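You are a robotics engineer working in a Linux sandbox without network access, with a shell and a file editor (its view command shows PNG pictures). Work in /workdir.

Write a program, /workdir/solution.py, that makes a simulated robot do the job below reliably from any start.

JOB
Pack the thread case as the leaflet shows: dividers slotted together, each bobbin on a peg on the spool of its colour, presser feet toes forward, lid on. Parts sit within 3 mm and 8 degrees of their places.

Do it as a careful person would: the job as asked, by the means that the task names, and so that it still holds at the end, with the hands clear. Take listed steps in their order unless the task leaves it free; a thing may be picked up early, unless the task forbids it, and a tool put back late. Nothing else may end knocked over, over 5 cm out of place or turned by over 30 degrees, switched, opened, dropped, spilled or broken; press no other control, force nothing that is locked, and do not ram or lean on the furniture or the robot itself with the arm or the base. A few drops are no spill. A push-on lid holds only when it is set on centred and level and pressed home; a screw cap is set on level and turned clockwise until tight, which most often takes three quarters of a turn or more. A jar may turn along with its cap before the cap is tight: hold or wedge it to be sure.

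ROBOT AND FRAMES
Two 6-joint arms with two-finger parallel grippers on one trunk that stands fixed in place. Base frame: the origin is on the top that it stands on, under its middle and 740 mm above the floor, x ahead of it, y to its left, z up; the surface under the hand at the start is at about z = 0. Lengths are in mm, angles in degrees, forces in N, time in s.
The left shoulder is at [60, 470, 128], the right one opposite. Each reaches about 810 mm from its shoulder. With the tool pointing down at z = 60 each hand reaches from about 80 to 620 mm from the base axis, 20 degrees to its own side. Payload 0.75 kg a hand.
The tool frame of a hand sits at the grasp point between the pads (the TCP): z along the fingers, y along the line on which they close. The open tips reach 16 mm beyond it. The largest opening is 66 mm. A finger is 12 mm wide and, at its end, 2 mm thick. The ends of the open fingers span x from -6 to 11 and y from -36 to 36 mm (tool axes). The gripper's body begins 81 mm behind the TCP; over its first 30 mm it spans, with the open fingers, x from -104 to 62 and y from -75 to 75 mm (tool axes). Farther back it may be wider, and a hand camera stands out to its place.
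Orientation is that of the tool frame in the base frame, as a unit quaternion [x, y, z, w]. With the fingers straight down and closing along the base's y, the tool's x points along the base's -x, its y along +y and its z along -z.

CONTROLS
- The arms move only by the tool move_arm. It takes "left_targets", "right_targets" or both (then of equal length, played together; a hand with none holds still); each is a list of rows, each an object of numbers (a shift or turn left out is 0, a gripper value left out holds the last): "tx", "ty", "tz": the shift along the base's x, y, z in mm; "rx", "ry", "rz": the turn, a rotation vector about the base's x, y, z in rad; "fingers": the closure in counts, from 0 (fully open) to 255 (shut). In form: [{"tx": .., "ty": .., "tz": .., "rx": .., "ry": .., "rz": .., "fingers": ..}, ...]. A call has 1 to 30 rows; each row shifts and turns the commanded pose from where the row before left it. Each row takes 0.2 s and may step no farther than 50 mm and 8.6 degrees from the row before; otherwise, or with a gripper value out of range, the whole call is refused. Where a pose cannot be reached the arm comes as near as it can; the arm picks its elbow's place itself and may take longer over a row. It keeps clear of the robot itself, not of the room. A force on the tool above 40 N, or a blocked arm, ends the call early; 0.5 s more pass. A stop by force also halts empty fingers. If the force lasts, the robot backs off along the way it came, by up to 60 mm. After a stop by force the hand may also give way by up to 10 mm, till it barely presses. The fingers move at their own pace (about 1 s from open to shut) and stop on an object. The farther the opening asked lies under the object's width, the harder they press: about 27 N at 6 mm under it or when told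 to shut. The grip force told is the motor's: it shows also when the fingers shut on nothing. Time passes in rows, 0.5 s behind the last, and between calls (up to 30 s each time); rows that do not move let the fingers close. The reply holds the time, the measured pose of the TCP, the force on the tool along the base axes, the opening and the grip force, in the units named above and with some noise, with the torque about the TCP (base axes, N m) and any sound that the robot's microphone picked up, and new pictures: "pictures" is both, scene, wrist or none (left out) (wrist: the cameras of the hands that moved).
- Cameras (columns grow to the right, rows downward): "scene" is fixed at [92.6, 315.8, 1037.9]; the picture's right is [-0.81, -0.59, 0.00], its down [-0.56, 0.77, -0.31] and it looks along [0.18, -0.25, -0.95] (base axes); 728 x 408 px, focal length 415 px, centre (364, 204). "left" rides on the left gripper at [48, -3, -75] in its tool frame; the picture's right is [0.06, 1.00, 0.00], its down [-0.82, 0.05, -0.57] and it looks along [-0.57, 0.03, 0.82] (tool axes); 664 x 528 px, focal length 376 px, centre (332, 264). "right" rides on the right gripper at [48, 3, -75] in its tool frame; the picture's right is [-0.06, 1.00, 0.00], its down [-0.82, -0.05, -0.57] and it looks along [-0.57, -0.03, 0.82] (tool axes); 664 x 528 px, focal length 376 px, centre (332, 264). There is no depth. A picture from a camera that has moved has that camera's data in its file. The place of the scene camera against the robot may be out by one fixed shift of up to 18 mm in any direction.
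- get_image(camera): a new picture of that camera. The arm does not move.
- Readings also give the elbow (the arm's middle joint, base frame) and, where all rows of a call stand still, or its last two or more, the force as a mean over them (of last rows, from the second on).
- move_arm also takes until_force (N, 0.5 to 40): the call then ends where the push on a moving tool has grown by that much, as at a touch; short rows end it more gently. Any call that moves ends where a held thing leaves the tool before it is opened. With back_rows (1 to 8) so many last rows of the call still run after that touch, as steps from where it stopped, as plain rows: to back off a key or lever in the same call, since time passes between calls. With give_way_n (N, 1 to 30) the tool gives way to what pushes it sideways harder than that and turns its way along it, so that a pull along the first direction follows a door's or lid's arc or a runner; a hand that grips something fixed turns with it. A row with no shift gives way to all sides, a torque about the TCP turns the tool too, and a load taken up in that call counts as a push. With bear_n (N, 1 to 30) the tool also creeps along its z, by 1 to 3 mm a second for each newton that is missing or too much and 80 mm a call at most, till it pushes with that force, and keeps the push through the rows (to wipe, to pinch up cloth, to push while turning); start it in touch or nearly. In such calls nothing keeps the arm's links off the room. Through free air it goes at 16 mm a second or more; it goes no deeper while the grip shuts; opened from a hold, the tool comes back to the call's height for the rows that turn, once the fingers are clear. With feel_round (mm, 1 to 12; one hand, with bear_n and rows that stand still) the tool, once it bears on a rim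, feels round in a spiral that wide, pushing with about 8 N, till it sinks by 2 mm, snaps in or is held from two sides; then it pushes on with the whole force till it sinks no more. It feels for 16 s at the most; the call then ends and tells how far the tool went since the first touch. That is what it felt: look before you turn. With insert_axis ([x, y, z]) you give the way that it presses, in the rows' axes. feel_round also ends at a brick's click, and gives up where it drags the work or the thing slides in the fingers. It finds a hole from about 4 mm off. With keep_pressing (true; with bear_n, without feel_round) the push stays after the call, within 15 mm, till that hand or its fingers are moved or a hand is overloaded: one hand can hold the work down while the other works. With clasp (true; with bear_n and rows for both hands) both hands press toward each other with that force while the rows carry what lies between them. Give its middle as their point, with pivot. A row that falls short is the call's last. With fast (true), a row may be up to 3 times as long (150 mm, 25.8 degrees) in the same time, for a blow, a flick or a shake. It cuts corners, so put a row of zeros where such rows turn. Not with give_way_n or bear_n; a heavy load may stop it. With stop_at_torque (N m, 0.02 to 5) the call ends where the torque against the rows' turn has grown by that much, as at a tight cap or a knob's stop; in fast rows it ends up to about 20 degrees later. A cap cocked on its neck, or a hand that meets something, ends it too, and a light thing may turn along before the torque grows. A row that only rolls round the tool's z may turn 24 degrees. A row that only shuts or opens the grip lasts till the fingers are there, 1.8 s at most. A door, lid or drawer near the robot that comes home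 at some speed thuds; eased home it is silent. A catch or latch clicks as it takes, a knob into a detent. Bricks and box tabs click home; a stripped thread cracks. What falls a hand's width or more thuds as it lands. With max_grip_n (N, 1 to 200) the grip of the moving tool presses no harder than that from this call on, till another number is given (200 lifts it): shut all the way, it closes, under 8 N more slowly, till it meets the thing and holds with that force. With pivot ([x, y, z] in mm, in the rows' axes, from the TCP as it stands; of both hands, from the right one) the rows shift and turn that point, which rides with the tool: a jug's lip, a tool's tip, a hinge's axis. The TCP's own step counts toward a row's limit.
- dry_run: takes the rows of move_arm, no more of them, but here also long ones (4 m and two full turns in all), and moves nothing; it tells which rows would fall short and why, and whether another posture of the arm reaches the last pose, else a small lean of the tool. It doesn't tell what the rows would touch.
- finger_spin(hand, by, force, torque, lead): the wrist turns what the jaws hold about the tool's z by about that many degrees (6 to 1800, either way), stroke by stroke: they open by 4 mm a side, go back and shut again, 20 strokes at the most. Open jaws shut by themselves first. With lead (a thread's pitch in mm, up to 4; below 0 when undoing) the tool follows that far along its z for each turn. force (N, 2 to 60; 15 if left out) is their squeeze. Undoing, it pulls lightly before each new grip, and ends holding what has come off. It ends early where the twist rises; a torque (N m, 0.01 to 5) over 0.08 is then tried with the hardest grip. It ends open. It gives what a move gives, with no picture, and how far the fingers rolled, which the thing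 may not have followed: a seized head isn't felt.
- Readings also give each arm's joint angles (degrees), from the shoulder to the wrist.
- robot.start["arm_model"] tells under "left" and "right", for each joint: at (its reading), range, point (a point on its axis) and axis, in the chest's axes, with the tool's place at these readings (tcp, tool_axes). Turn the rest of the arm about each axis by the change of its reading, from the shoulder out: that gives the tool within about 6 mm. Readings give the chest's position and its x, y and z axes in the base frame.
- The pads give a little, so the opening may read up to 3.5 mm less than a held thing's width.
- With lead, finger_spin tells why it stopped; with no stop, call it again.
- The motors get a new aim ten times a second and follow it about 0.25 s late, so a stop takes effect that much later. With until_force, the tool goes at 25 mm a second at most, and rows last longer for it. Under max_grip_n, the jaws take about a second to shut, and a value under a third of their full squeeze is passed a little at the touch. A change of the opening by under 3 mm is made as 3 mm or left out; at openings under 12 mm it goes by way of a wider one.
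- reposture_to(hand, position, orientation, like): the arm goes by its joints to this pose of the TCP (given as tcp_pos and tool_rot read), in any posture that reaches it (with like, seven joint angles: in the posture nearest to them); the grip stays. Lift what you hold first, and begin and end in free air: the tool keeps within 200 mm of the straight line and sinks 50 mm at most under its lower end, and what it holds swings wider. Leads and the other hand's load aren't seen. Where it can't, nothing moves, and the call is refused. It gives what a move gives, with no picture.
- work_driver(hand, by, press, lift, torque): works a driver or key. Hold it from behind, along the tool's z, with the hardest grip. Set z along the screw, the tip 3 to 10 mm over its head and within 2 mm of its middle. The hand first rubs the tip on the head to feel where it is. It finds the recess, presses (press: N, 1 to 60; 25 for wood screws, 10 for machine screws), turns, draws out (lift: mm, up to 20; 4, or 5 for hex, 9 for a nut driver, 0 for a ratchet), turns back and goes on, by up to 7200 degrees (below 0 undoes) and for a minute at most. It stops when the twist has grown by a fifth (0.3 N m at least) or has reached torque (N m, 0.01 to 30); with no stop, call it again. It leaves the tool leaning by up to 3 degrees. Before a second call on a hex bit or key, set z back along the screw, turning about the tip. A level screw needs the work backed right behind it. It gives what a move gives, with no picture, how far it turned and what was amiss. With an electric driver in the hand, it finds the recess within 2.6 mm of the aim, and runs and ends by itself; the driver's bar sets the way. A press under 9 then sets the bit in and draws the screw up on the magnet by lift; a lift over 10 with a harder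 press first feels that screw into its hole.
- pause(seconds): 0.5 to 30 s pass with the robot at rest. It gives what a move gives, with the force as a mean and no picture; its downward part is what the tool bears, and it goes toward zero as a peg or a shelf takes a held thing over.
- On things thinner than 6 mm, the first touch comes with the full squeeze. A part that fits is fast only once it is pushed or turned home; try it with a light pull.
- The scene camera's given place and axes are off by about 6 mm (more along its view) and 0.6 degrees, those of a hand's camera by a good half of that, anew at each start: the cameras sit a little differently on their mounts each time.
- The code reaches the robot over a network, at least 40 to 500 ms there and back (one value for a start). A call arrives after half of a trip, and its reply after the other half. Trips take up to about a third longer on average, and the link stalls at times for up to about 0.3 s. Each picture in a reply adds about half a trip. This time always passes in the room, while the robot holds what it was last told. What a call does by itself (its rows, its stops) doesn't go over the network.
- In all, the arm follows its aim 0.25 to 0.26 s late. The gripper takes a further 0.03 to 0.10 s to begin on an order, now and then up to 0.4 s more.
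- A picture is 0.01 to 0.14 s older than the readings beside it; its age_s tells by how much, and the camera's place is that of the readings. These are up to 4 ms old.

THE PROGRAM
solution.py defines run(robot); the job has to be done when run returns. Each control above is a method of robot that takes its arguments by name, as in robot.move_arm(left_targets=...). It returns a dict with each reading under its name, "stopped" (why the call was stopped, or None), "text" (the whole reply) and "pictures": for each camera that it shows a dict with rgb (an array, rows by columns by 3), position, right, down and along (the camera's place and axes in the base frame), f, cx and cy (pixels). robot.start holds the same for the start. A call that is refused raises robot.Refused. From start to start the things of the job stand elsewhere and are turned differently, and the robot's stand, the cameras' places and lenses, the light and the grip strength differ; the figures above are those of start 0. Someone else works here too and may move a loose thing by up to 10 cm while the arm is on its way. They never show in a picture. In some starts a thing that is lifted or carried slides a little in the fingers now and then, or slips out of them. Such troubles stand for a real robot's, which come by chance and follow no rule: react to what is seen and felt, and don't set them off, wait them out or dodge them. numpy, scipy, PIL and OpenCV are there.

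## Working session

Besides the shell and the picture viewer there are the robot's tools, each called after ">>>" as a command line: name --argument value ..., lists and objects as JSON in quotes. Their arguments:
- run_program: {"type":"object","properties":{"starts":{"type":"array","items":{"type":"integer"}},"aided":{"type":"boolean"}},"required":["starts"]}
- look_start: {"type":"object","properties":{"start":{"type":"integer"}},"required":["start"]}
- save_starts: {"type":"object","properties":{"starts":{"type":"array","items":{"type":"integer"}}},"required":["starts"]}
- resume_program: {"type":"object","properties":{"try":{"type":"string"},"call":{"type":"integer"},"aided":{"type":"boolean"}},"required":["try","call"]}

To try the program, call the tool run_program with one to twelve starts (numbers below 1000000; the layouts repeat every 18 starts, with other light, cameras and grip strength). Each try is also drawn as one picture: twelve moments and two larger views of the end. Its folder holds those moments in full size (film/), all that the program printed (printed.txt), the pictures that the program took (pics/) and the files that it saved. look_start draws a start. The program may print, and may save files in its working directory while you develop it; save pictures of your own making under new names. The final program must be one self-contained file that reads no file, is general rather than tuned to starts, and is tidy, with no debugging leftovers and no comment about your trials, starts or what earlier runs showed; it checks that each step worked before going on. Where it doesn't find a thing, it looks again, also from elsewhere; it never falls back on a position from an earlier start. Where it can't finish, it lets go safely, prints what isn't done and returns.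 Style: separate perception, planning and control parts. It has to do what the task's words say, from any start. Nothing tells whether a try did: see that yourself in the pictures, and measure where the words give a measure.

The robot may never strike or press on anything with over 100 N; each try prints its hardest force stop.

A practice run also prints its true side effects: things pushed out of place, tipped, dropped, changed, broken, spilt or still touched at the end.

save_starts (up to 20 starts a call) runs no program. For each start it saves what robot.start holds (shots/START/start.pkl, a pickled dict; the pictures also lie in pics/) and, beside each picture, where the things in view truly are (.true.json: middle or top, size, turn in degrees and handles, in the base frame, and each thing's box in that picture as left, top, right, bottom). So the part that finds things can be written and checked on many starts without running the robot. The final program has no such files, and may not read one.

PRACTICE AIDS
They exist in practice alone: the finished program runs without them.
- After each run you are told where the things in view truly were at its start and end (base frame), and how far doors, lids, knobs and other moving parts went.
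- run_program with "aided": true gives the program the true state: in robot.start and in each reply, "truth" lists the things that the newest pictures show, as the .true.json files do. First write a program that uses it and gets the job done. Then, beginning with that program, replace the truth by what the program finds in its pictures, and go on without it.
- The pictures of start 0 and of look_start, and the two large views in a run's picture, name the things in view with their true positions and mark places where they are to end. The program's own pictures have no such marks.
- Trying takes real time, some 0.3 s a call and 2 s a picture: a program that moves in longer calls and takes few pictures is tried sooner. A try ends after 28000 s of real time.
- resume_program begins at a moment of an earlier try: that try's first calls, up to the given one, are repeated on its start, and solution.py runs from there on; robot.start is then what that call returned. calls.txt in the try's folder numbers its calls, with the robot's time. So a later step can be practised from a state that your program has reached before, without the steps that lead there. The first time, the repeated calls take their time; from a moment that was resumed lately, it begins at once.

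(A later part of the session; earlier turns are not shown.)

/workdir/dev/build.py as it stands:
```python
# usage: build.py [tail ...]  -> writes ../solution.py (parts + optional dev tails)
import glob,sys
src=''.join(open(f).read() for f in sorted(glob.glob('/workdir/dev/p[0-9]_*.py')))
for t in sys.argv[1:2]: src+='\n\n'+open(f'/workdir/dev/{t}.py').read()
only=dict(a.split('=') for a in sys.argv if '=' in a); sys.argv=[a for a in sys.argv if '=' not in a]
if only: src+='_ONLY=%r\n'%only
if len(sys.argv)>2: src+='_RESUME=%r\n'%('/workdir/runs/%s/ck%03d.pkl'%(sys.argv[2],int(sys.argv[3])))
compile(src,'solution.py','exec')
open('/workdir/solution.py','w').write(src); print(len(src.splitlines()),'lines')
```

```bash
cd /workdir/dev && cat p2_parts.py p4_belief.py
```

```text
# ============================================================================
# The parts of the kit (mm; each frame has its origin under the part's middle)
# ============================================================================

TABLE, PLASTER, PAPER, INK = (165, 158, 138), (165, 161, 150), (218, 212, 196), (132, 125, 110)
WHITE, STEEL, BLACK, GOLD = (207, 204, 192), (192, 187, 174), (48, 48, 46), (172, 128, 45)
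RED, TEAL, PURPLE = (162, 45, 47), (44, 124, 116), (108, 65, 128)
YELLOW, BLUE, MIRROR, GLASS = (207, 189, 124), (66, 88, 128), (205, 204, 198), (140, 140, 123)
BEECH, OAK, WALNUT, FELT = (165, 137, 97), (143, 116, 82), (90, 67, 50), (58, 64, 59)

FLOOR, LEDGE, BAY, ROW, WALL = 7.0, 22.0, 67.0, 31.0, 33.5
SLANT = pose(rotation=spin(0, -30))


def darker(colour, share):
    return tuple(np.multiply(colour, share))


def case_shape():
    """The label is on the front wall, at -y."""
    boxes = [((-99.5, 99.5), (-60.5, 60.5), (0, FLOOR), FELT), ((-36, 36), (-69, -68.5), (4, 20), WHITE)]
    for s in (-1, 1):
        for x, y, z in ((107.5, 68.5, (0, LEDGE)), (103.5, 64.5, (LEDGE, 29.5))):
            boxes += [((-x, x), (s * 60.5, s * y), z, WALNUT), ((s * 99.5, s * x), (-60.5, 60.5), z, WALNUT)]
        for rib in np.array([(-6, -2.9), (2.9, 6)]):
            boxes.append(((s * 99.5, s * 94.7), rib, (FLOOR, 28.5), WALNUT))
            boxes += [(rib + x, (s * 60.5, s * 55.7), (FLOOR, 28.5), WALNUT) for x in (-WALL, WALL)]
    return Shape(boxes)


def leaflet_shape():
    """The leaning board with its pictures; it faces -y."""
    boxes = [((-212, 212), (0, 3), (z, z + 44), PAPER, SLANT) for z in range(0, 308, 44)]
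    boxes.append(((-212, 212), (3, 170), (0, 1), darker(PAPER, 0.7)))
    prints = [((-191, -116), (206, 240), FELT), ((-68, 14), (26, 74), darker(INK, 0.7)), ((70, 179), (16, 84), darker(INK, 0.8)),
              ((-181, -123), (22, 58), INK), ((103, 198), (101, 156), INK)]
    prints += [((x - 37, x + 37), (204, 240), INK) for x in (-52, 50, 152)]
    prints += [((x - 35, x + 35), (110, 148), INK) for x in (-152, -51, 50)]
    return Shape(boxes + [(x, (-0.1, 0), z, colour, SLANT) for x, z, colour in prints])


def rack_shape():
    spans = ((-54, -42.6), (-37.4, -2.6), (2.6, 37.4), (42.6, 54))
    return Shape([((-60, 60), (-56, 56), (0, 10), darker(OAK, 0.75))]
                 + [((x - 6.8, x + 6.8), y, (10, 17.7), darker(OAK, 0.85)) for x in (-42, 42) for y in spans])


def divider_shape(half, notches, side):
    """A plate with chamfered notches in its upper (side 1) or lower (side -1) half."""
    ends = np.r_[-half, np.add.outer(notches, (-2.6, 2.6)).ravel(), half]
    inward = np.r_[0, np.tile((-1.5, 1.5), len(notches)), 0]
    back, root, neck, mouth = 12 + side * np.array([-12, -0.5, 10.5, 12])
    boxes = [((-half, half), (-2, 2), (back, root), BEECH)]
    boxes += [(x, (-2, 2), z, BEECH) for xs, z in ((ends, (root, neck)), (ends + inward, (neck, mouth))) for x in xs.reshape(-1, 2)]
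    return Shape(boxes + [((-1.06, 1.06), (-2, 2), (-1.06, 1.06), BEECH, pose((x, 0, neck), spin(1, 45))) for x in (ends + inward)[1:-1]])


def spool_shape(colour):
    return Shape(cones=[(0, 2, 21.9, 21.9, darker(WHITE, 0.7)), (2, 51, 21.4, 21.4, colour), (51, 56, 21.4, 17.9, colour),
                        (56, 57.95, 13.95, 13.95, WHITE), (57.95, 58, 4.7, 4.7, darker(WHITE, 0.33))])


def peg_shape():
    return Shape(cones=[(0, 2.5, 2.6, 3.5, WHITE), (2.5, 16.1, 3.5, 3.5, WHITE), (16.1, 24.3, 10.5, 10.5, WHITE),
                        (24.3, 36, 2.6, 2.6, WHITE), (36, 38, 2.6, 1.6, WHITE)])


def bobbin_shape(colour):
    return Shape(cones=[(0, 1, 12.5, 12.5, colour), (1, 10, 11.2, 11.2, colour), (10, 10.95, 12.5, 12.5, colour),
                        (10.95, 11, 3, 3, darker(colour, 0.4))])


def oil_shape():
    return Shape(cones=[(0, 46, 20.8, 20.8, YELLOW), (46, 50.5, 20.8, 18.6, YELLOW), (50.5, 55.4, 18.6, 9.4, YELLOW),
                        (55.4, 63.7, 9.5, 9.5, WHITE), (63.7, 78, 4.3, 2, RED)])


def tin_shape():
    return Shape(cones=[(0, 35.7, 22.8, 22.8, BLUE), (35.7, 45, 23.1, 23.1, MIRROR)])


def block_shape():
    boxes = [((-29.5, 29.5), (-23, 23), (0, 28.2), OAK), ((-26, 26), (-19, 19), (28.2, 28.3), darker(OAK, 0.66))]
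    for s in (-1, 1):
        boxes.append(((-29.5, 29.5), (s * 18.9, s * 23), (28.2, 38), OAK))
        boxes += [((s * a, s * b), (-18.9, 18.9), (28.2, 38), OAK) for a, b in ((6.9, 12.1), (25.9, 29.5))]
    return Shape(boxes)


def foot_shape(colour):
    """The toes point along -y."""
    boxes = [((-6, 6), (-1, 18), (0, 3.8), colour), ((-3.85, 3.85), (0, 10.8), (3.8, 23.5), colour)]
    boxes += [((-3.85, 3.85), y, (23.5, 38), colour) for y in ((0, 3.2), (7.6, 10.8))]
    for x in ((-6, -1.1), (1.1, 6)):
        boxes += [(x, (-11, -1), (0, 3.8), colour), (x, (-8, 0), (0, 3.8), colour, pose((0, -11, 0), spin(0, -28)))]
    return Shape(boxes)


class Grip:
    """Where the pads press on a part, by what yaw from its y axis they close, and how wide it is there.

    A grip across corners is not square: it will do to move the part on the table, but not to fit it.
    """

    def __init__(self, point, yaw, width, cost=0.0):
        self.point, self.yaw, self.width, self.cost = np.array(point, float), yaw, width, cost
        self.square = yaw % 90 == 0


class Kind:
    """A sort of part: its shape, its symmetry, the ways it can lie and the ways to hold it.

    Its lips are the heights over its seat at which it may catch. It is captive if the seat holds it on all sides.
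    """

    def __init__(self, shape, folds=1, tumbles=(), grips=(), force=15.0, lips=(), captive=False, mass=0.0):
        self.shape, self.grips, self.force, self.lips, self.captive = shape, grips, force, lips, captive
        self.turns = np.array([standing(0, 0, 0, yaw) for yaw in np.arange(0, 360, 15 if shape.round else 360 / folds)])
        self.mark, self.loads, self.rests, self.mass = shape, [[]], [np.eye(4)], mass
        for axis, angle in tumbles:
            turn = spin(axis, angle)
            self.rests.append(pose(np.r_[-(turn @ shape.middle)[:2], -(shape.hull @ turn[2]).min()], turn))
        low, high = shape.hull.min(0), shape.hull.max(0)
        self.sole = np.array([low, (*high[:2], 0)]) * (not shape.round)
        self.long = shape.radius > 50
        self.skin = lattice(np.c_[low, high], 15) if self.long else shape.hull


def divider_kind(shape, offsets):
    grips = [Grip((s * x, 0, 14), 0, 4, x / 40) for x in offsets for s in ((-1, 1) if x else (1,))]
    return Kind(shape, 2, [(0, 90), (0, 180)], grips, force=27, lips=[23, 11.5], captive=True)


def spool_kind(colour):
    return Kind(spool_shape(colour), 1, [(1, 90), (1, 180)], [Grip((0, 0, 38), 0, 43.5), Grip((0, 0, 46), 0, 43.5, 0.6)])


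def bobbin_kind(colour):
    grips = [Grip((0, 0, 4), 0, 25), Grip((0, 0, 6.5), 0, 25, 0.5)]
    return Kind(bobbin_shape(colour), 1, [(1, 90)], grips, force=20, lips=[14], captive=True)


def foot_kind(colour):
    grips = [Grip((0, 5.4, z), yaw, width, cost) for z, cost in ((20, 0), (27, 0.3), (33, 0.8))
             for yaw, width in ((90, 7.7), (0, 10.8))]
    for side in (-1, 1):
        grips += [Grip((0, 5.4, 20), 45 * side, 13.1, 4), Grip((3.7 * side, 5.4, 19), 0, 10.8, 2)]
    return Kind(foot_shape(colour), 1, [(1, 93), (1, -93), (0, -101), (0, 119)], grips, force=25, lips=[10], captive=True)


POLE = Kind(Shape(cones=[(0, 8, 52, 52, BLACK), (8, 600, 34, 34, BLACK)]))
ARM_BASE = Kind(Shape(cones=[(0, 22, 108, 108, BLACK), (22, 170, 86, 86, BLACK)]))
BACK_WALL = Kind(Shape([((x, x + 200), (186, 260), (0, 600), PLASTER) for x in range(-800, 800, 200)]))
CASE = Kind(case_shape())
LEAFLET = Kind(leaflet_shape())
RACK = Kind(rack_shape(), 2)
BOBBIN_STRIP = Kind(Shape([((-83, 83), (-25.5, 25.5), (0, 16), darker(OAK, 0.93))]), 2)
PEG_STRIP = Kind(Shape([((-82, 82), (-27.7, 27.7), (0, 26), OAK)]), 2)
LONG_DIVIDER = divider_kind(divider_shape(98.5, (-WALL, WALL), 1), (0, 18, 55, 78))
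SHORT_DIVIDER = divider_kind(divider_shape(59.5, (0,), -1), (16, 25, 42))
DIVIDERS = LONG_DIVIDER, SHORT_DIVIDER
SPOOLS = {'red': spool_kind(RED), 'teal': spool_kind(TEAL), 'purple': spool_kind(PURPLE)}
BOBBINS = {'red': bobbin_kind(RED), 'teal': bobbin_kind(TEAL), 'purple': bobbin_kind(PURPLE)}
FEET = {'gold': foot_kind(GOLD), 'white': foot_kind(STEEL), 'black': foot_kind(BLACK)}
PEG = Kind(peg_shape(), 1, [(1, 66), (1, 90), (1, 120)], [Grip((0, 0, 23.7), 0, 21)], force=20, lips=[16], captive=True)
OIL = Kind(oil_shape(), 1, [(1, 90)], [Grip((0, 0, 35), 0, 42), Grip((0, 0, 41), 0, 42, 0.6)], force=10)
TIN = Kind(tin_shape(), 1, [(1, 90), (1, 180)], [Grip((0, 0, 32), 0, 46), Grip((0, 0, 39), 0, 46, 0.6)])
BLOCK = Kind(block_shape(), 2, [(0, 90), (1, 90), (0, 180)],
             [Grip((0, 0, 31), 0, 46), Grip((0, 0, 31), 90, 59, 0.4), Grip((0, 0, 34), 90, 59, 0.8)], force=20, lips=[23])
HANDLE = ((-36, 36), (-7.8, 7.8), (73, 97.7), BLACK)
LID = Kind(Shape([((-107.8, 107.8), (-68.6, 68.6), (0, 73), GLASS), HANDLE]), 2, (), [Grip((0, 0, 83), 0, 16)], force=27, lips=[7.5], mass=0.55)
LID.mark = Shape([HANDLE])

RACK_SLOTS = [standing(0, y, 10) for y in (-40, 0, 40)]
BOBBIN_POSTS = [standing(x, 0, 24) for x in (-58, 0, 58)]
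RACK.loads = [[(kind.shape, slot) for kind, slot in zip((SHORT_DIVIDER, SHORT_DIVIDER, LONG_DIVIDER), RACK_SLOTS)]]
BOBBIN_STRIP.loads = [[(kind.shape, BOBBIN_POSTS[i - first]) for i, kind in enumerate(BOBBINS.values())] for first in range(3)]
SEATS = [(RACK, RACK_SLOTS, (LONG_DIVIDER, SHORT_DIVIDER)),
         (BOBBIN_STRIP, BOBBIN_POSTS, tuple(BOBBINS.values())),
         (PEG_STRIP, [standing(x, 0, 10) for x in (-56, 0, 56)], (PEG,))]


# ============================================================================
# Perception: one Kalman filter over the arms' errors, the cameras and all things
# ============================================================================

class Frame:
    """A pose in a parent frame (None is the base), whose doubt the filter keeps."""

    scale = None

    def __init__(self, parent, local):
        self.parent, self.local = parent, local

    def link(self):
        """The pose in the parent, and how it steps with this frame's unknowns."""
        return self.local, np.eye(6)

    def correct(self, step):
        self.local = self.local @ nudge(step)

    @property
    def pose(self):
        return self.local if self.parent is None else self.parent.pose @ self.local


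class Tool(Frame):
    """Where the fingers truly are: the motors' readings with fixed, load-bound and passing errors.

    Much of the fixed error is a twist of the whole arm, which turns the fingers but hardly shifts them.
    """

    FIXED = (0.5, 0.5, 0.55, 1.0, 2.2, 2.5)
    TWIST = (-1.15, -0.3, 0, 3, 0, 0)
    SAG = (0.001, 0.03, 0.05, 0.3, 0.4, 0.001)
    PASSING = np.array([0.05, 0.06, 0.08, 0.1, 0.1, 0.1])
    DRIFT = 0.015
    DOUBT = np.vstack([np.diag(np.r_[FIXED, SAG, PASSING, 1, 0.5, 1]), np.r_[TWIST, np.zeros(15)]])

    def __init__(self, linkage, q):
        self.parent, self.linkage, self.q = None, linkage, q
        self.errors = np.r_[np.zeros(18), 3, 0, 0]
        self.correct(0)

    def error_at(self, q):
        return self.errors[:6] + self.errors[6:12] * self.linkage.loads(q) + self.errors[12:18]

    def pose_at(self, q):
        return self.linkage.tool(q + self.error_at(q)) @ pose(self.errors[18:])

    def angles(self, tools):
        """The readings at which the fingers are truly at these poses."""
        q = self.linkage.angles(tools @ pose(-self.errors[18:]))
        return q - self.error_at(q - self.errors[:6] if q.ndim == 1 else self.q)

    def link(self):
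        joints = np.kron(np.eye(2), self.local[:3, :3].T) @ self.linkage.slopes(self.q + self.error_at(self.q))
        return self.local, np.hstack([joints, joints * self.linkage.loads(self.q), joints, np.eye(6, 3)])

    def correct(self, step):
        self.errors = self.errors + step
        self.local = self.pose_at(self.q)


class Scale:
    """By how many percent a sort of thing looks larger than its model, about a point in it."""

    def __init__(self, centre):
        self.centre, self.excess = centre, 0.0

    def correct(self, step):
        self.excess += step[0]


class Belief:
    """The joint doubt about all frames."""

    PICTURE_FLOOR = np.diag([0.12, 0.12, 0.2, 0.12, 0.12, 0.08]) ** 2

    def __init__(self):
        self.cov, self.slots = np.zeros((0, 0)), {}

    def add(self, frame, doubt):
        first, size = len(self.cov), np.shape(doubt)[-1]
        self.slots[frame] = slice(first, first + size)
        self.cov = np.pad(self.cov, (0, size))
        self.loosen(frame, doubt)
        return frame

    def remove(self, frame):
        gone = self.slots.pop(frame)
        self.cov = np.delete(np.delete(self.cov, gone, 0), gone, 1)
        size = gone.stop - gone.start
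        self.slots = {other: slice(slot.start - size, slot.stop - size) if slot.start > gone.start else slot
                      for other, slot in self.slots.items()}

    def loosen(self, frame, doubt, about=None):
        """Adds doubt (a value for each unknown, or rows of joint steps), in the frame's own axes or those of a pose in it."""
        slot, steps = self.slots[frame], np.diag(doubt) if np.ndim(doubt) == 1 else doubt
        steps = steps if about is None else steps @ carry_step(about).T
        self.cov[slot, slot] += steps.T @ steps

    def in_base(self, frame):
        if frame is None:
            return np.eye(4), np.zeros((6, len(self.cov)))
        (t, slopes), (local, own) = self.in_base(frame.parent), frame.link()
        slopes = carry_step(inverse(local)) @ slopes
        slopes[:, self.slots[frame]] += own
        return t @ local, slopes

    def between(self, a, b):
        """The pose of b in a, and how it steps with all unknowns."""
        (ta, slopes_a), (tb, slopes_b) = self.in_base(a), self.in_base(b)
        t = inverse(ta) @ tb
        return t, slopes_b - carry_step(inverse(t)) @ slopes_a

    def apparent(self, a, b):
        """The same, as it seems to a camera at a: what looks larger seems nearer."""
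        t, slopes = self.between(a, b)
        if b.scale:
            ray = apply(t, b.scale.centre) / 100
            slopes[:3, self.slots[b.scale]] -= (ray @ t[:3, :3])[:, None]
            t = pose(-ray * b.scale.excess) @ t
        return t, slopes

    def guess(self, a, b):
        t, slopes = self.apparent(a, b)
        return t, slopes @ self.cov @ slopes.T

    def observe(self, a, b, fit):
        """Takes in a measured pose of b in a."""
        blur = np.linalg.inv(np.eye(6) + fit.information @ self.PICTURE_FLOOR)
        information, pull = blur @ fit.information, blur @ fit.pull
        total = np.zeros(len(self.cov))
        for _ in range(3):
            t, slopes = self.apparent(a, b)
            shared = self.cov @ slopes.T
            gain = shared @ np.linalg.inv(np.eye(6) + information @ slopes @ shared)
            step = gain @ (pull - information @ (step_of(inverse(fit.pose) @ t) - slopes @ total)) - total
            total += step
            for frame, slot in self.slots.items():
                frame.correct(step[slot])
        self.cov -= gain @ information @ shared.T
        self.cov = (self.cov + self.cov.T) / 2

    def attach(self, frame, parent):
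        """Hangs a frame on a new parent, right where it is."""
        t, slopes = self.between(parent, frame)
        slot, shared = self.slots[frame], slopes @ self.cov
        self.cov[slot], self.cov[:, slot] = shared, shared.T
        self.cov[slot, slot] = shared @ slopes.T
        frame.parent, frame.local = parent, t

    def turn(self, frame, by):
        """Describes the same body by another frame, which lies at a pose in the old one."""
        slot, carry = self.slots[frame], carry_step(inverse(by))
        self.cov[slot] = carry @ self.cov[slot]
        self.cov[:, slot] = self.cov[:, slot] @ carry.T
        frame.local = frame.local @ by

    def put(self, frame, parent, local, doubt, about=None):
        """Forgets what was known of a frame and sets it at a pose in a parent."""
        if frame in self.slots:
            self.remove(frame)
        frame.parent, frame.local = parent, local
        self.loosen(self.add(frame, np.zeros(6)), doubt, about)

    def moved(self, tool, q):
        """New readings: the passing errors fade with the way that each joint went."""
        kept = np.exp(-np.abs(q - tool.q) / 4 - 0.3 * (np.abs(q - tool.q).max() > 0.15))
        rows = np.arange(len(self.cov))[self.slots[tool]][12:18]
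        self.cov[rows] *= kept[:, None]
        self.cov[:, rows] *= kept
        self.cov[rows, rows] += (1 - kept ** 2) * tool.PASSING ** 2
        self.cov[rows - 12, rows - 12] += tool.DRIFT ** 2 * np.abs(q - tool.q)
        tool.q = q
        tool.correct(np.r_[np.zeros(12), (kept - 1) * tool.errors[12:18], np.zeros(3)])
```

```bash
cd /workdir/dev && mkdir -p ../bak/g && cp p[0-9]_*.py x_rec.py ../bak/g/ && python build.py x_rec && cat par.sh && cat x_rec.py | head -150 && time ./par.sh sim.py 0:1 17:2
```

```text
2570 lines
#!/bin/bash
# par.sh script a b : runs script with two argument lists in parallel
export OMP_NUM_THREADS=1 OPENBLAS_NUM_THREADS=1
python $1 $2 > /tmp/o1 2>&1 &
python $1 $3 > /tmp/o2 2>&1; wait; cat /tmp/o1 /tmp/o2
# ---- development only: records every reply and logs the steps, so that a try can be replayed offline
import pickle as _pk, traceback as _tb, time as _time, re as _re, builtins as _bi
np.set_printoptions(suppress=True,linewidth=200,precision=1)
class _Rec:
    def __init__(s,robot):
        s.r=robot; s.start=robot.start; s.Refused=robot.Refused; s.live=type(robot).__name__!='Player'; s.n=0; s.pics=0
        s.log=open('log.txt' if s.live or 'sim_' in _os.getcwd() else '/tmp/replay_log.txt','w'); s.f=None; s.ovl=s.live and open('ovl.pkl','wb'); s.put('start',{},robot.start)
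    def put(s,name,kw,rep):
        s.last=rep; s.pics+=bool(rep.get('pictures'))
        if not s.live: return
        if s.n%100==0: s.f=open('rec%02d.pkl'%(s.n//100),'wb')
        d=dict(rep); d['pictures']={k:{**p,'rgb':cv2.imencode('.png',np.ascontiguousarray(p['rgb']),[cv2.IMWRITE_PNG_COMPRESSION,1])[1]} for k,p in (rep.get('pictures') or {}).items()}
        _pk.dump((name,kw,d),s.f); s.f.flush()
    def __getattr__(s,name):
        f=getattr(s.r,name)
        def call(**kw):
            rep=f(**kw); s.n+=1; s.put(name,kw,rep)
            if rep.get('stopped'): _log('STOPPED',rep['stopped'])
            for l in rep['text'].splitlines():
                if _re.search('sound|heard|thud|click',l) and not _re.search(': *none',l,_re.I): _log('SOUND',l[:150])
            return rep
        return call
def _log(*a): _bi.print(REC.n,*a,file=REC.log,flush=True)
def print(*a): _log('!!',*a); _bi.print(REC.n,*a)
def _f(v): return '['+' '.join('%.1f'%x for x in v)+']'
def _wrap(cls,name,after=None,before=None):
    f=getattr(cls,name)
    def g(self,*a,**k):
        b=before(self,*a,**k) if before else None
        r=f(self,*a,**k)
        if after: after(self,r,b,*a,**k)
        return r
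    setattr(cls,name,g)
_M={}
_wrap(Probe,'nearest',lambda P,r,b:_M.update(near=r))
_wrap(Probe,'shifted',lambda P,r,b,n:_M.update(wide=r))
_wrap(Probe,'colours',lambda P,r,b,t:_M.get('od') or _M.update(col=r))
_wrap(Probe,'outdone',lambda P,r,b,*a:_M.update(far=r),lambda *a:_M.update(od=1))
_FOUND=[]
_wrap(World,'sightings',lambda W,r,b,*a:_FOUND.extend(r))
def _m0(W,v,th,*a,**k): _M.clear(); return W.belief.guess(v.camera,th)[0]
def _m1(W,r,b,v,th,loose=False,wary=False,least=0):
    if loose or wary or th.kind is CASE:
        d=inverse(b)@W.belief.guess(v.camera,th)[0]; n,w=_M.get('near'),_M.get('wide')
        _log('   m',th.name,r,'%.2f %.2f w%.0f%s%s'%((w or n).match if n else 0,*_M['col'],' SHIFT %.2f/%d>%.2f/%d'%(n.match,n.count,w.match,w.count) if w else '',' FAR'*bool(_M.get('far'))) if 'col' in _M else '-',_f(step_of(d)) if r else '')
        t=inverse(v.camera.pose)@th.pose; P=visible_edges(v,th.kind.shape,t,W.bodies(v.camera,th),W.table_in(v)[:3,2],600)[0]
        if REC.live: _pk.dump((REC.n,th.name,v.project(apply(t,P)).astype('f4'),v.project(apply(t,th.kind.shape.hull)).astype('f4')),REC.ovl); REC.ovl.flush()
_wrap(World,'measure',_m1,_m0)
def _truth(th):
    nm={'case':'thread case','peg':'bobbin peg'}.get(th.name,th.name.replace(' foot',' presser foot') if th.name.endswith('foot') else th.name)
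    c=[np.array(t['centre']) for t in REC.last.get('truth') or [] if t['name']==nm]; m=apply(th.pose,th.kind.shape.middle)
    return min((x-m for x in c),key=np.linalg.norm) if c else None
def _wb(H,r,b,v,hand,pl,wary):
    if isinstance(pl.parent,Thing):
        a,c=_truth(hand.held),_truth(pl.parent)
        if a is not None and c is not None: _log('   true-est',_f(a-c))
_wrap(Handler,'watch_both',_wb)
_wrap(Hand,'wiggle',lambda h,r,b,seat,top,bottom,w:_log('   wiggle miss',_f((h.held.pose-raised(seat,bottom))[:3,3]),'F',_f(REC.last[h.side+'_ft_force'])))
def _named():
    d={k:v for k,v in globals().items() if isinstance(v,Kind) or isinstance(v,type) and v.__module__==Kind.__module__}
    for n in ('SPOOLS','BOBBINS','FEET'): d.update({n+c:k for c,k in globals()[n].items()})
    d['robot']=REC; return d
def _save(J,th,pl):
    ids={id(v):k for k,v in _named().items()}
    class P(_pk.Pickler):
        def persistent_id(s,o): return ids.get(id(o))
    for h in J.hands: h.picture=None
    _log('BRING',th.name,'clock',REC.last.get('clock'),'cpu %d real %d'%(_time.process_time(),_time.time()-_T0))
    if REC.live:
        with open('ck%03d.pkl'%REC.n,'wb') as f: P(f).dump(J)
def _load(path):
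    d=_named()
    class U(_pk.Unpickler):
        def persistent_load(s,k): return d[k]
    return U(open(path,'rb')).load()
_wrap(Job,'bring',None,_save)
def _off(th): o=inverse(th.place.pose)@th.pose; return _f(np.r_[apply(o-np.eye(4),(0,0,th.kind.shape.middle[2])),tilt_of(o),wrap(yaw_of(o),360/len(th.kind.turns))*(not th.kind.shape.round)])
_wrap(Job,'inspect',lambda J,r,b:_log('INSPECT',*['%s%s'%(t.name[0]+t.name.split()[-1][:2],_f((t.pose-t.ideal())[:2,3])) for t in J.contents],[t.name for t in r]))
import os as _os
_ONLY={}; _bring=Job.bring
def _b2(J,th,pl):
    if _re.search(_ONLY.get(_os.getcwd().split('start')[-1],''),th.name): return _bring(J,th,pl)
    th.place=pl; Job.inspect=lambda J:[]
Job.bring=_b2
_RESUME=None; _T0=_time.time()
_wrap(World,'find',lambda W,r,b,th,views,*a,**k:_log('find',th.name,len(views),'%.2f'%r,[(round(float(s.score),2),*s.pose[:2,3].round().astype(int).tolist(),round(tilt_of(s.pose))) for s in sorted(_FOUND,key=lambda s:-s.score)[:1 if r>.75 else 3]]),lambda *a,**k:_FOUND.clear())
_wrap(Handler,'pick',lambda H,r,b,th,h:_log(' picked gap %.1f'%h.hand.gap,_f(step_of(h.grasp@th.local))),
      lambda H,th,h:_log('PICK',th.name,h.hand.side,'cost %.1f'%h.cost,_f(th.pose[:3,3]),'grip',_f(h.grip.point),h.grip.yaw,'lean %.0f'%(180-tilt_of(th.pose@h.grasp)),'to',getattr(h.place.parent,'name','table')))
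_wrap(Handler,'put',lambda H,r,th,hand,pl,**k:_log(' put off',_f(np.r_[(inverse(pl.pose)@th.pose)[:3,3],tilt_of(inverse(pl.pose)@th.pose),wrap(yaw_of(inverse(pl.pose)@th.pose),360/len(th.kind.turns))])),lambda H,hand,pl,**k:hand.held)
def _g1(h,r,b,goal,*a,**k):
    if k.get('free') is False: _log('   g miss',_f((h.tool.pose-goal)[:3,3]),'F',_f(REC.last[h.side+'_ft_force']))
_wrap(Hand,'glide',_g1)
_wrap(Hand,'settle',lambda h,r,n,goal,P,*w:_log('   settle',REC.n-n,*[_f(x) for x in apply(h.tool.pose-goal,P)]),lambda h,*a:REC.n)
# ---- events for the shadow replay
def _things(J): return [J.case,J.lid,J.leaflet,J.block,*J.cans,*J.dividers,*J.pegs,*J.spools,*J.bobbins,*J.feet,*J.holders,J.world.table,J.world,J.handler,J.world.belief,*J.hands,J.world.wall,J]
_EV=dict(f=None,depth=0,views=0)
def _event(cls,name):
    f=getattr(cls,name)
    def g(self,*a,**k):
        if _EV['f'] and not _EV['depth']:
            ids={id(o):i for i,o in enumerate(_things(JOB))}
            class P(_pk.Pickler):
                def persistent_id(s,o): return ('view',o.tag) if isinstance(o,View) else 'Place' if o is Place else ids.get(id(o))
            P(_EV['f']).dump((REC.n,self,name,() if name in('read','overhead_view') else a,k,[t.lost for t in _things(JOB)[:24]],[t.place for t in _things(JOB)[:24]])); _EV['f'].flush()
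        _EV['depth']+=1
        try: r=f(self,*a,**k)
        finally: _EV['depth']-=1
        if name.endswith('_view'): r.tag=REC.n
        return r
    setattr(cls,name,g)
for _c,_ns in ((Hand,'read hold'),(World,'hand_view overhead_view kept discard measure find take_up set jostled set_down square_up'),(Handler,'watch watch_both watch_place check'),(Belief,'attach')):
    for _n in _ns.split():
        if hasattr(_c,_n): _event(_c,_n)
_wrap(World,'face_case',lambda W,r,b,*a:_log('LABEL %.0f'%r))
_wrap(Descent,'passes',lambda D,r,b,lip,aside,w:r or w or _log('   peck failed',_f(aside)))
_wrap(Planner,'opening',lambda P,r,b,h:_log('   opening +%.0f'%(r-h.gap)))
_survey,_run=surveyed_job,run
def surveyed_job(robot):
    global JOB
    JOB=_load(_RESUME) if _RESUME else _survey(robot)
    if REC.live: _EV['f']=open('events.pkl','wb')
    return JOB
_fill=Job.fill
def _f2(J,things,spots):
    done=[t for t in things if _RESUME and J.in_place(t)]
    left=[s for s in spots if not any(t.place.parent is s[0] and np.allclose(t.place.local,s[1]) for t in done)]
    if left: _fill(J,[t for t in things if t not in done],left)
Job.fill=_f2
def _lid_truth(J):
    if not REC.last.get('truth') or not J.lid.seated(): return
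    for h in J.hands: J.scout.park(h); h.snap()
    h=J.hands[0]; J.scout.parked.discard(h); eye=J.world.overhead.pose[:3,3]
    for x,y in ((-110,60),(110,60),(-70,90),(70,90),(0,120),(-150,0)):
        with contextlib.suppress(Setback):
            p=apply(J.case.pose,(x,y,60)); p=p+(eye-p)*.3
            h.follow(J.planner.route(h,J.planner.within_reach(h,heading(p-(0,0,100),-60,0)),h.gap))
            T={t['name']:t for t in REC.get_image(camera='scene')['truth']}
            if any('lid' in k for k in T): break
    _log('TRUTH',len(T),{k:[t[a] for a in ('centre','yaw','tilt','foot_top_z')] for k,t in T.items() if 'lid' in k or 'tin' in k or 'case' in k})
_wrap(Job,'wind_up',None,_lid_truth)
_wrap(Handler,'level',lambda H,r,b,h:_log('LEVEL',_f(step_of(inverse(b)@h.held.local))),lambda H,h:h.held.local)
def run(robot):
    global REC
    REC=_Rec(robot)
    try: _run(REC)
    except EOFError: raise
    except Exception: print(' | '.join(l.strip() for l in _tb.format_exc().splitlines() if l.strip(' ^~'))[-330:]); _log(_tb.format_exc())
    import resource as _rs
    print('pics',REC.pics,'cpu %.0f'%_time.process_time(),'real %d'%(_time.time()-_T0),'MB',_rs.getrusage(0).ru_maxrss//1000)
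0:1 OK 350c 181s 349 The thread case is packed.
17:2 OK 366c 188s 365 The thread case is packed.
real	3m8.512s
user	6m6.798s
sys	0m0.558s
```

```bash
cd /workdir && df -h /workdir | tail -1 && du -sh runs && free -m
```

```text
/dev/vda        252G   11G   71G  14% /
6.1G	runs
               total        used        free      shared  buff/cache   available
Mem:            3984         361        3210          13         655        3622
Swap:              0           0           0
```

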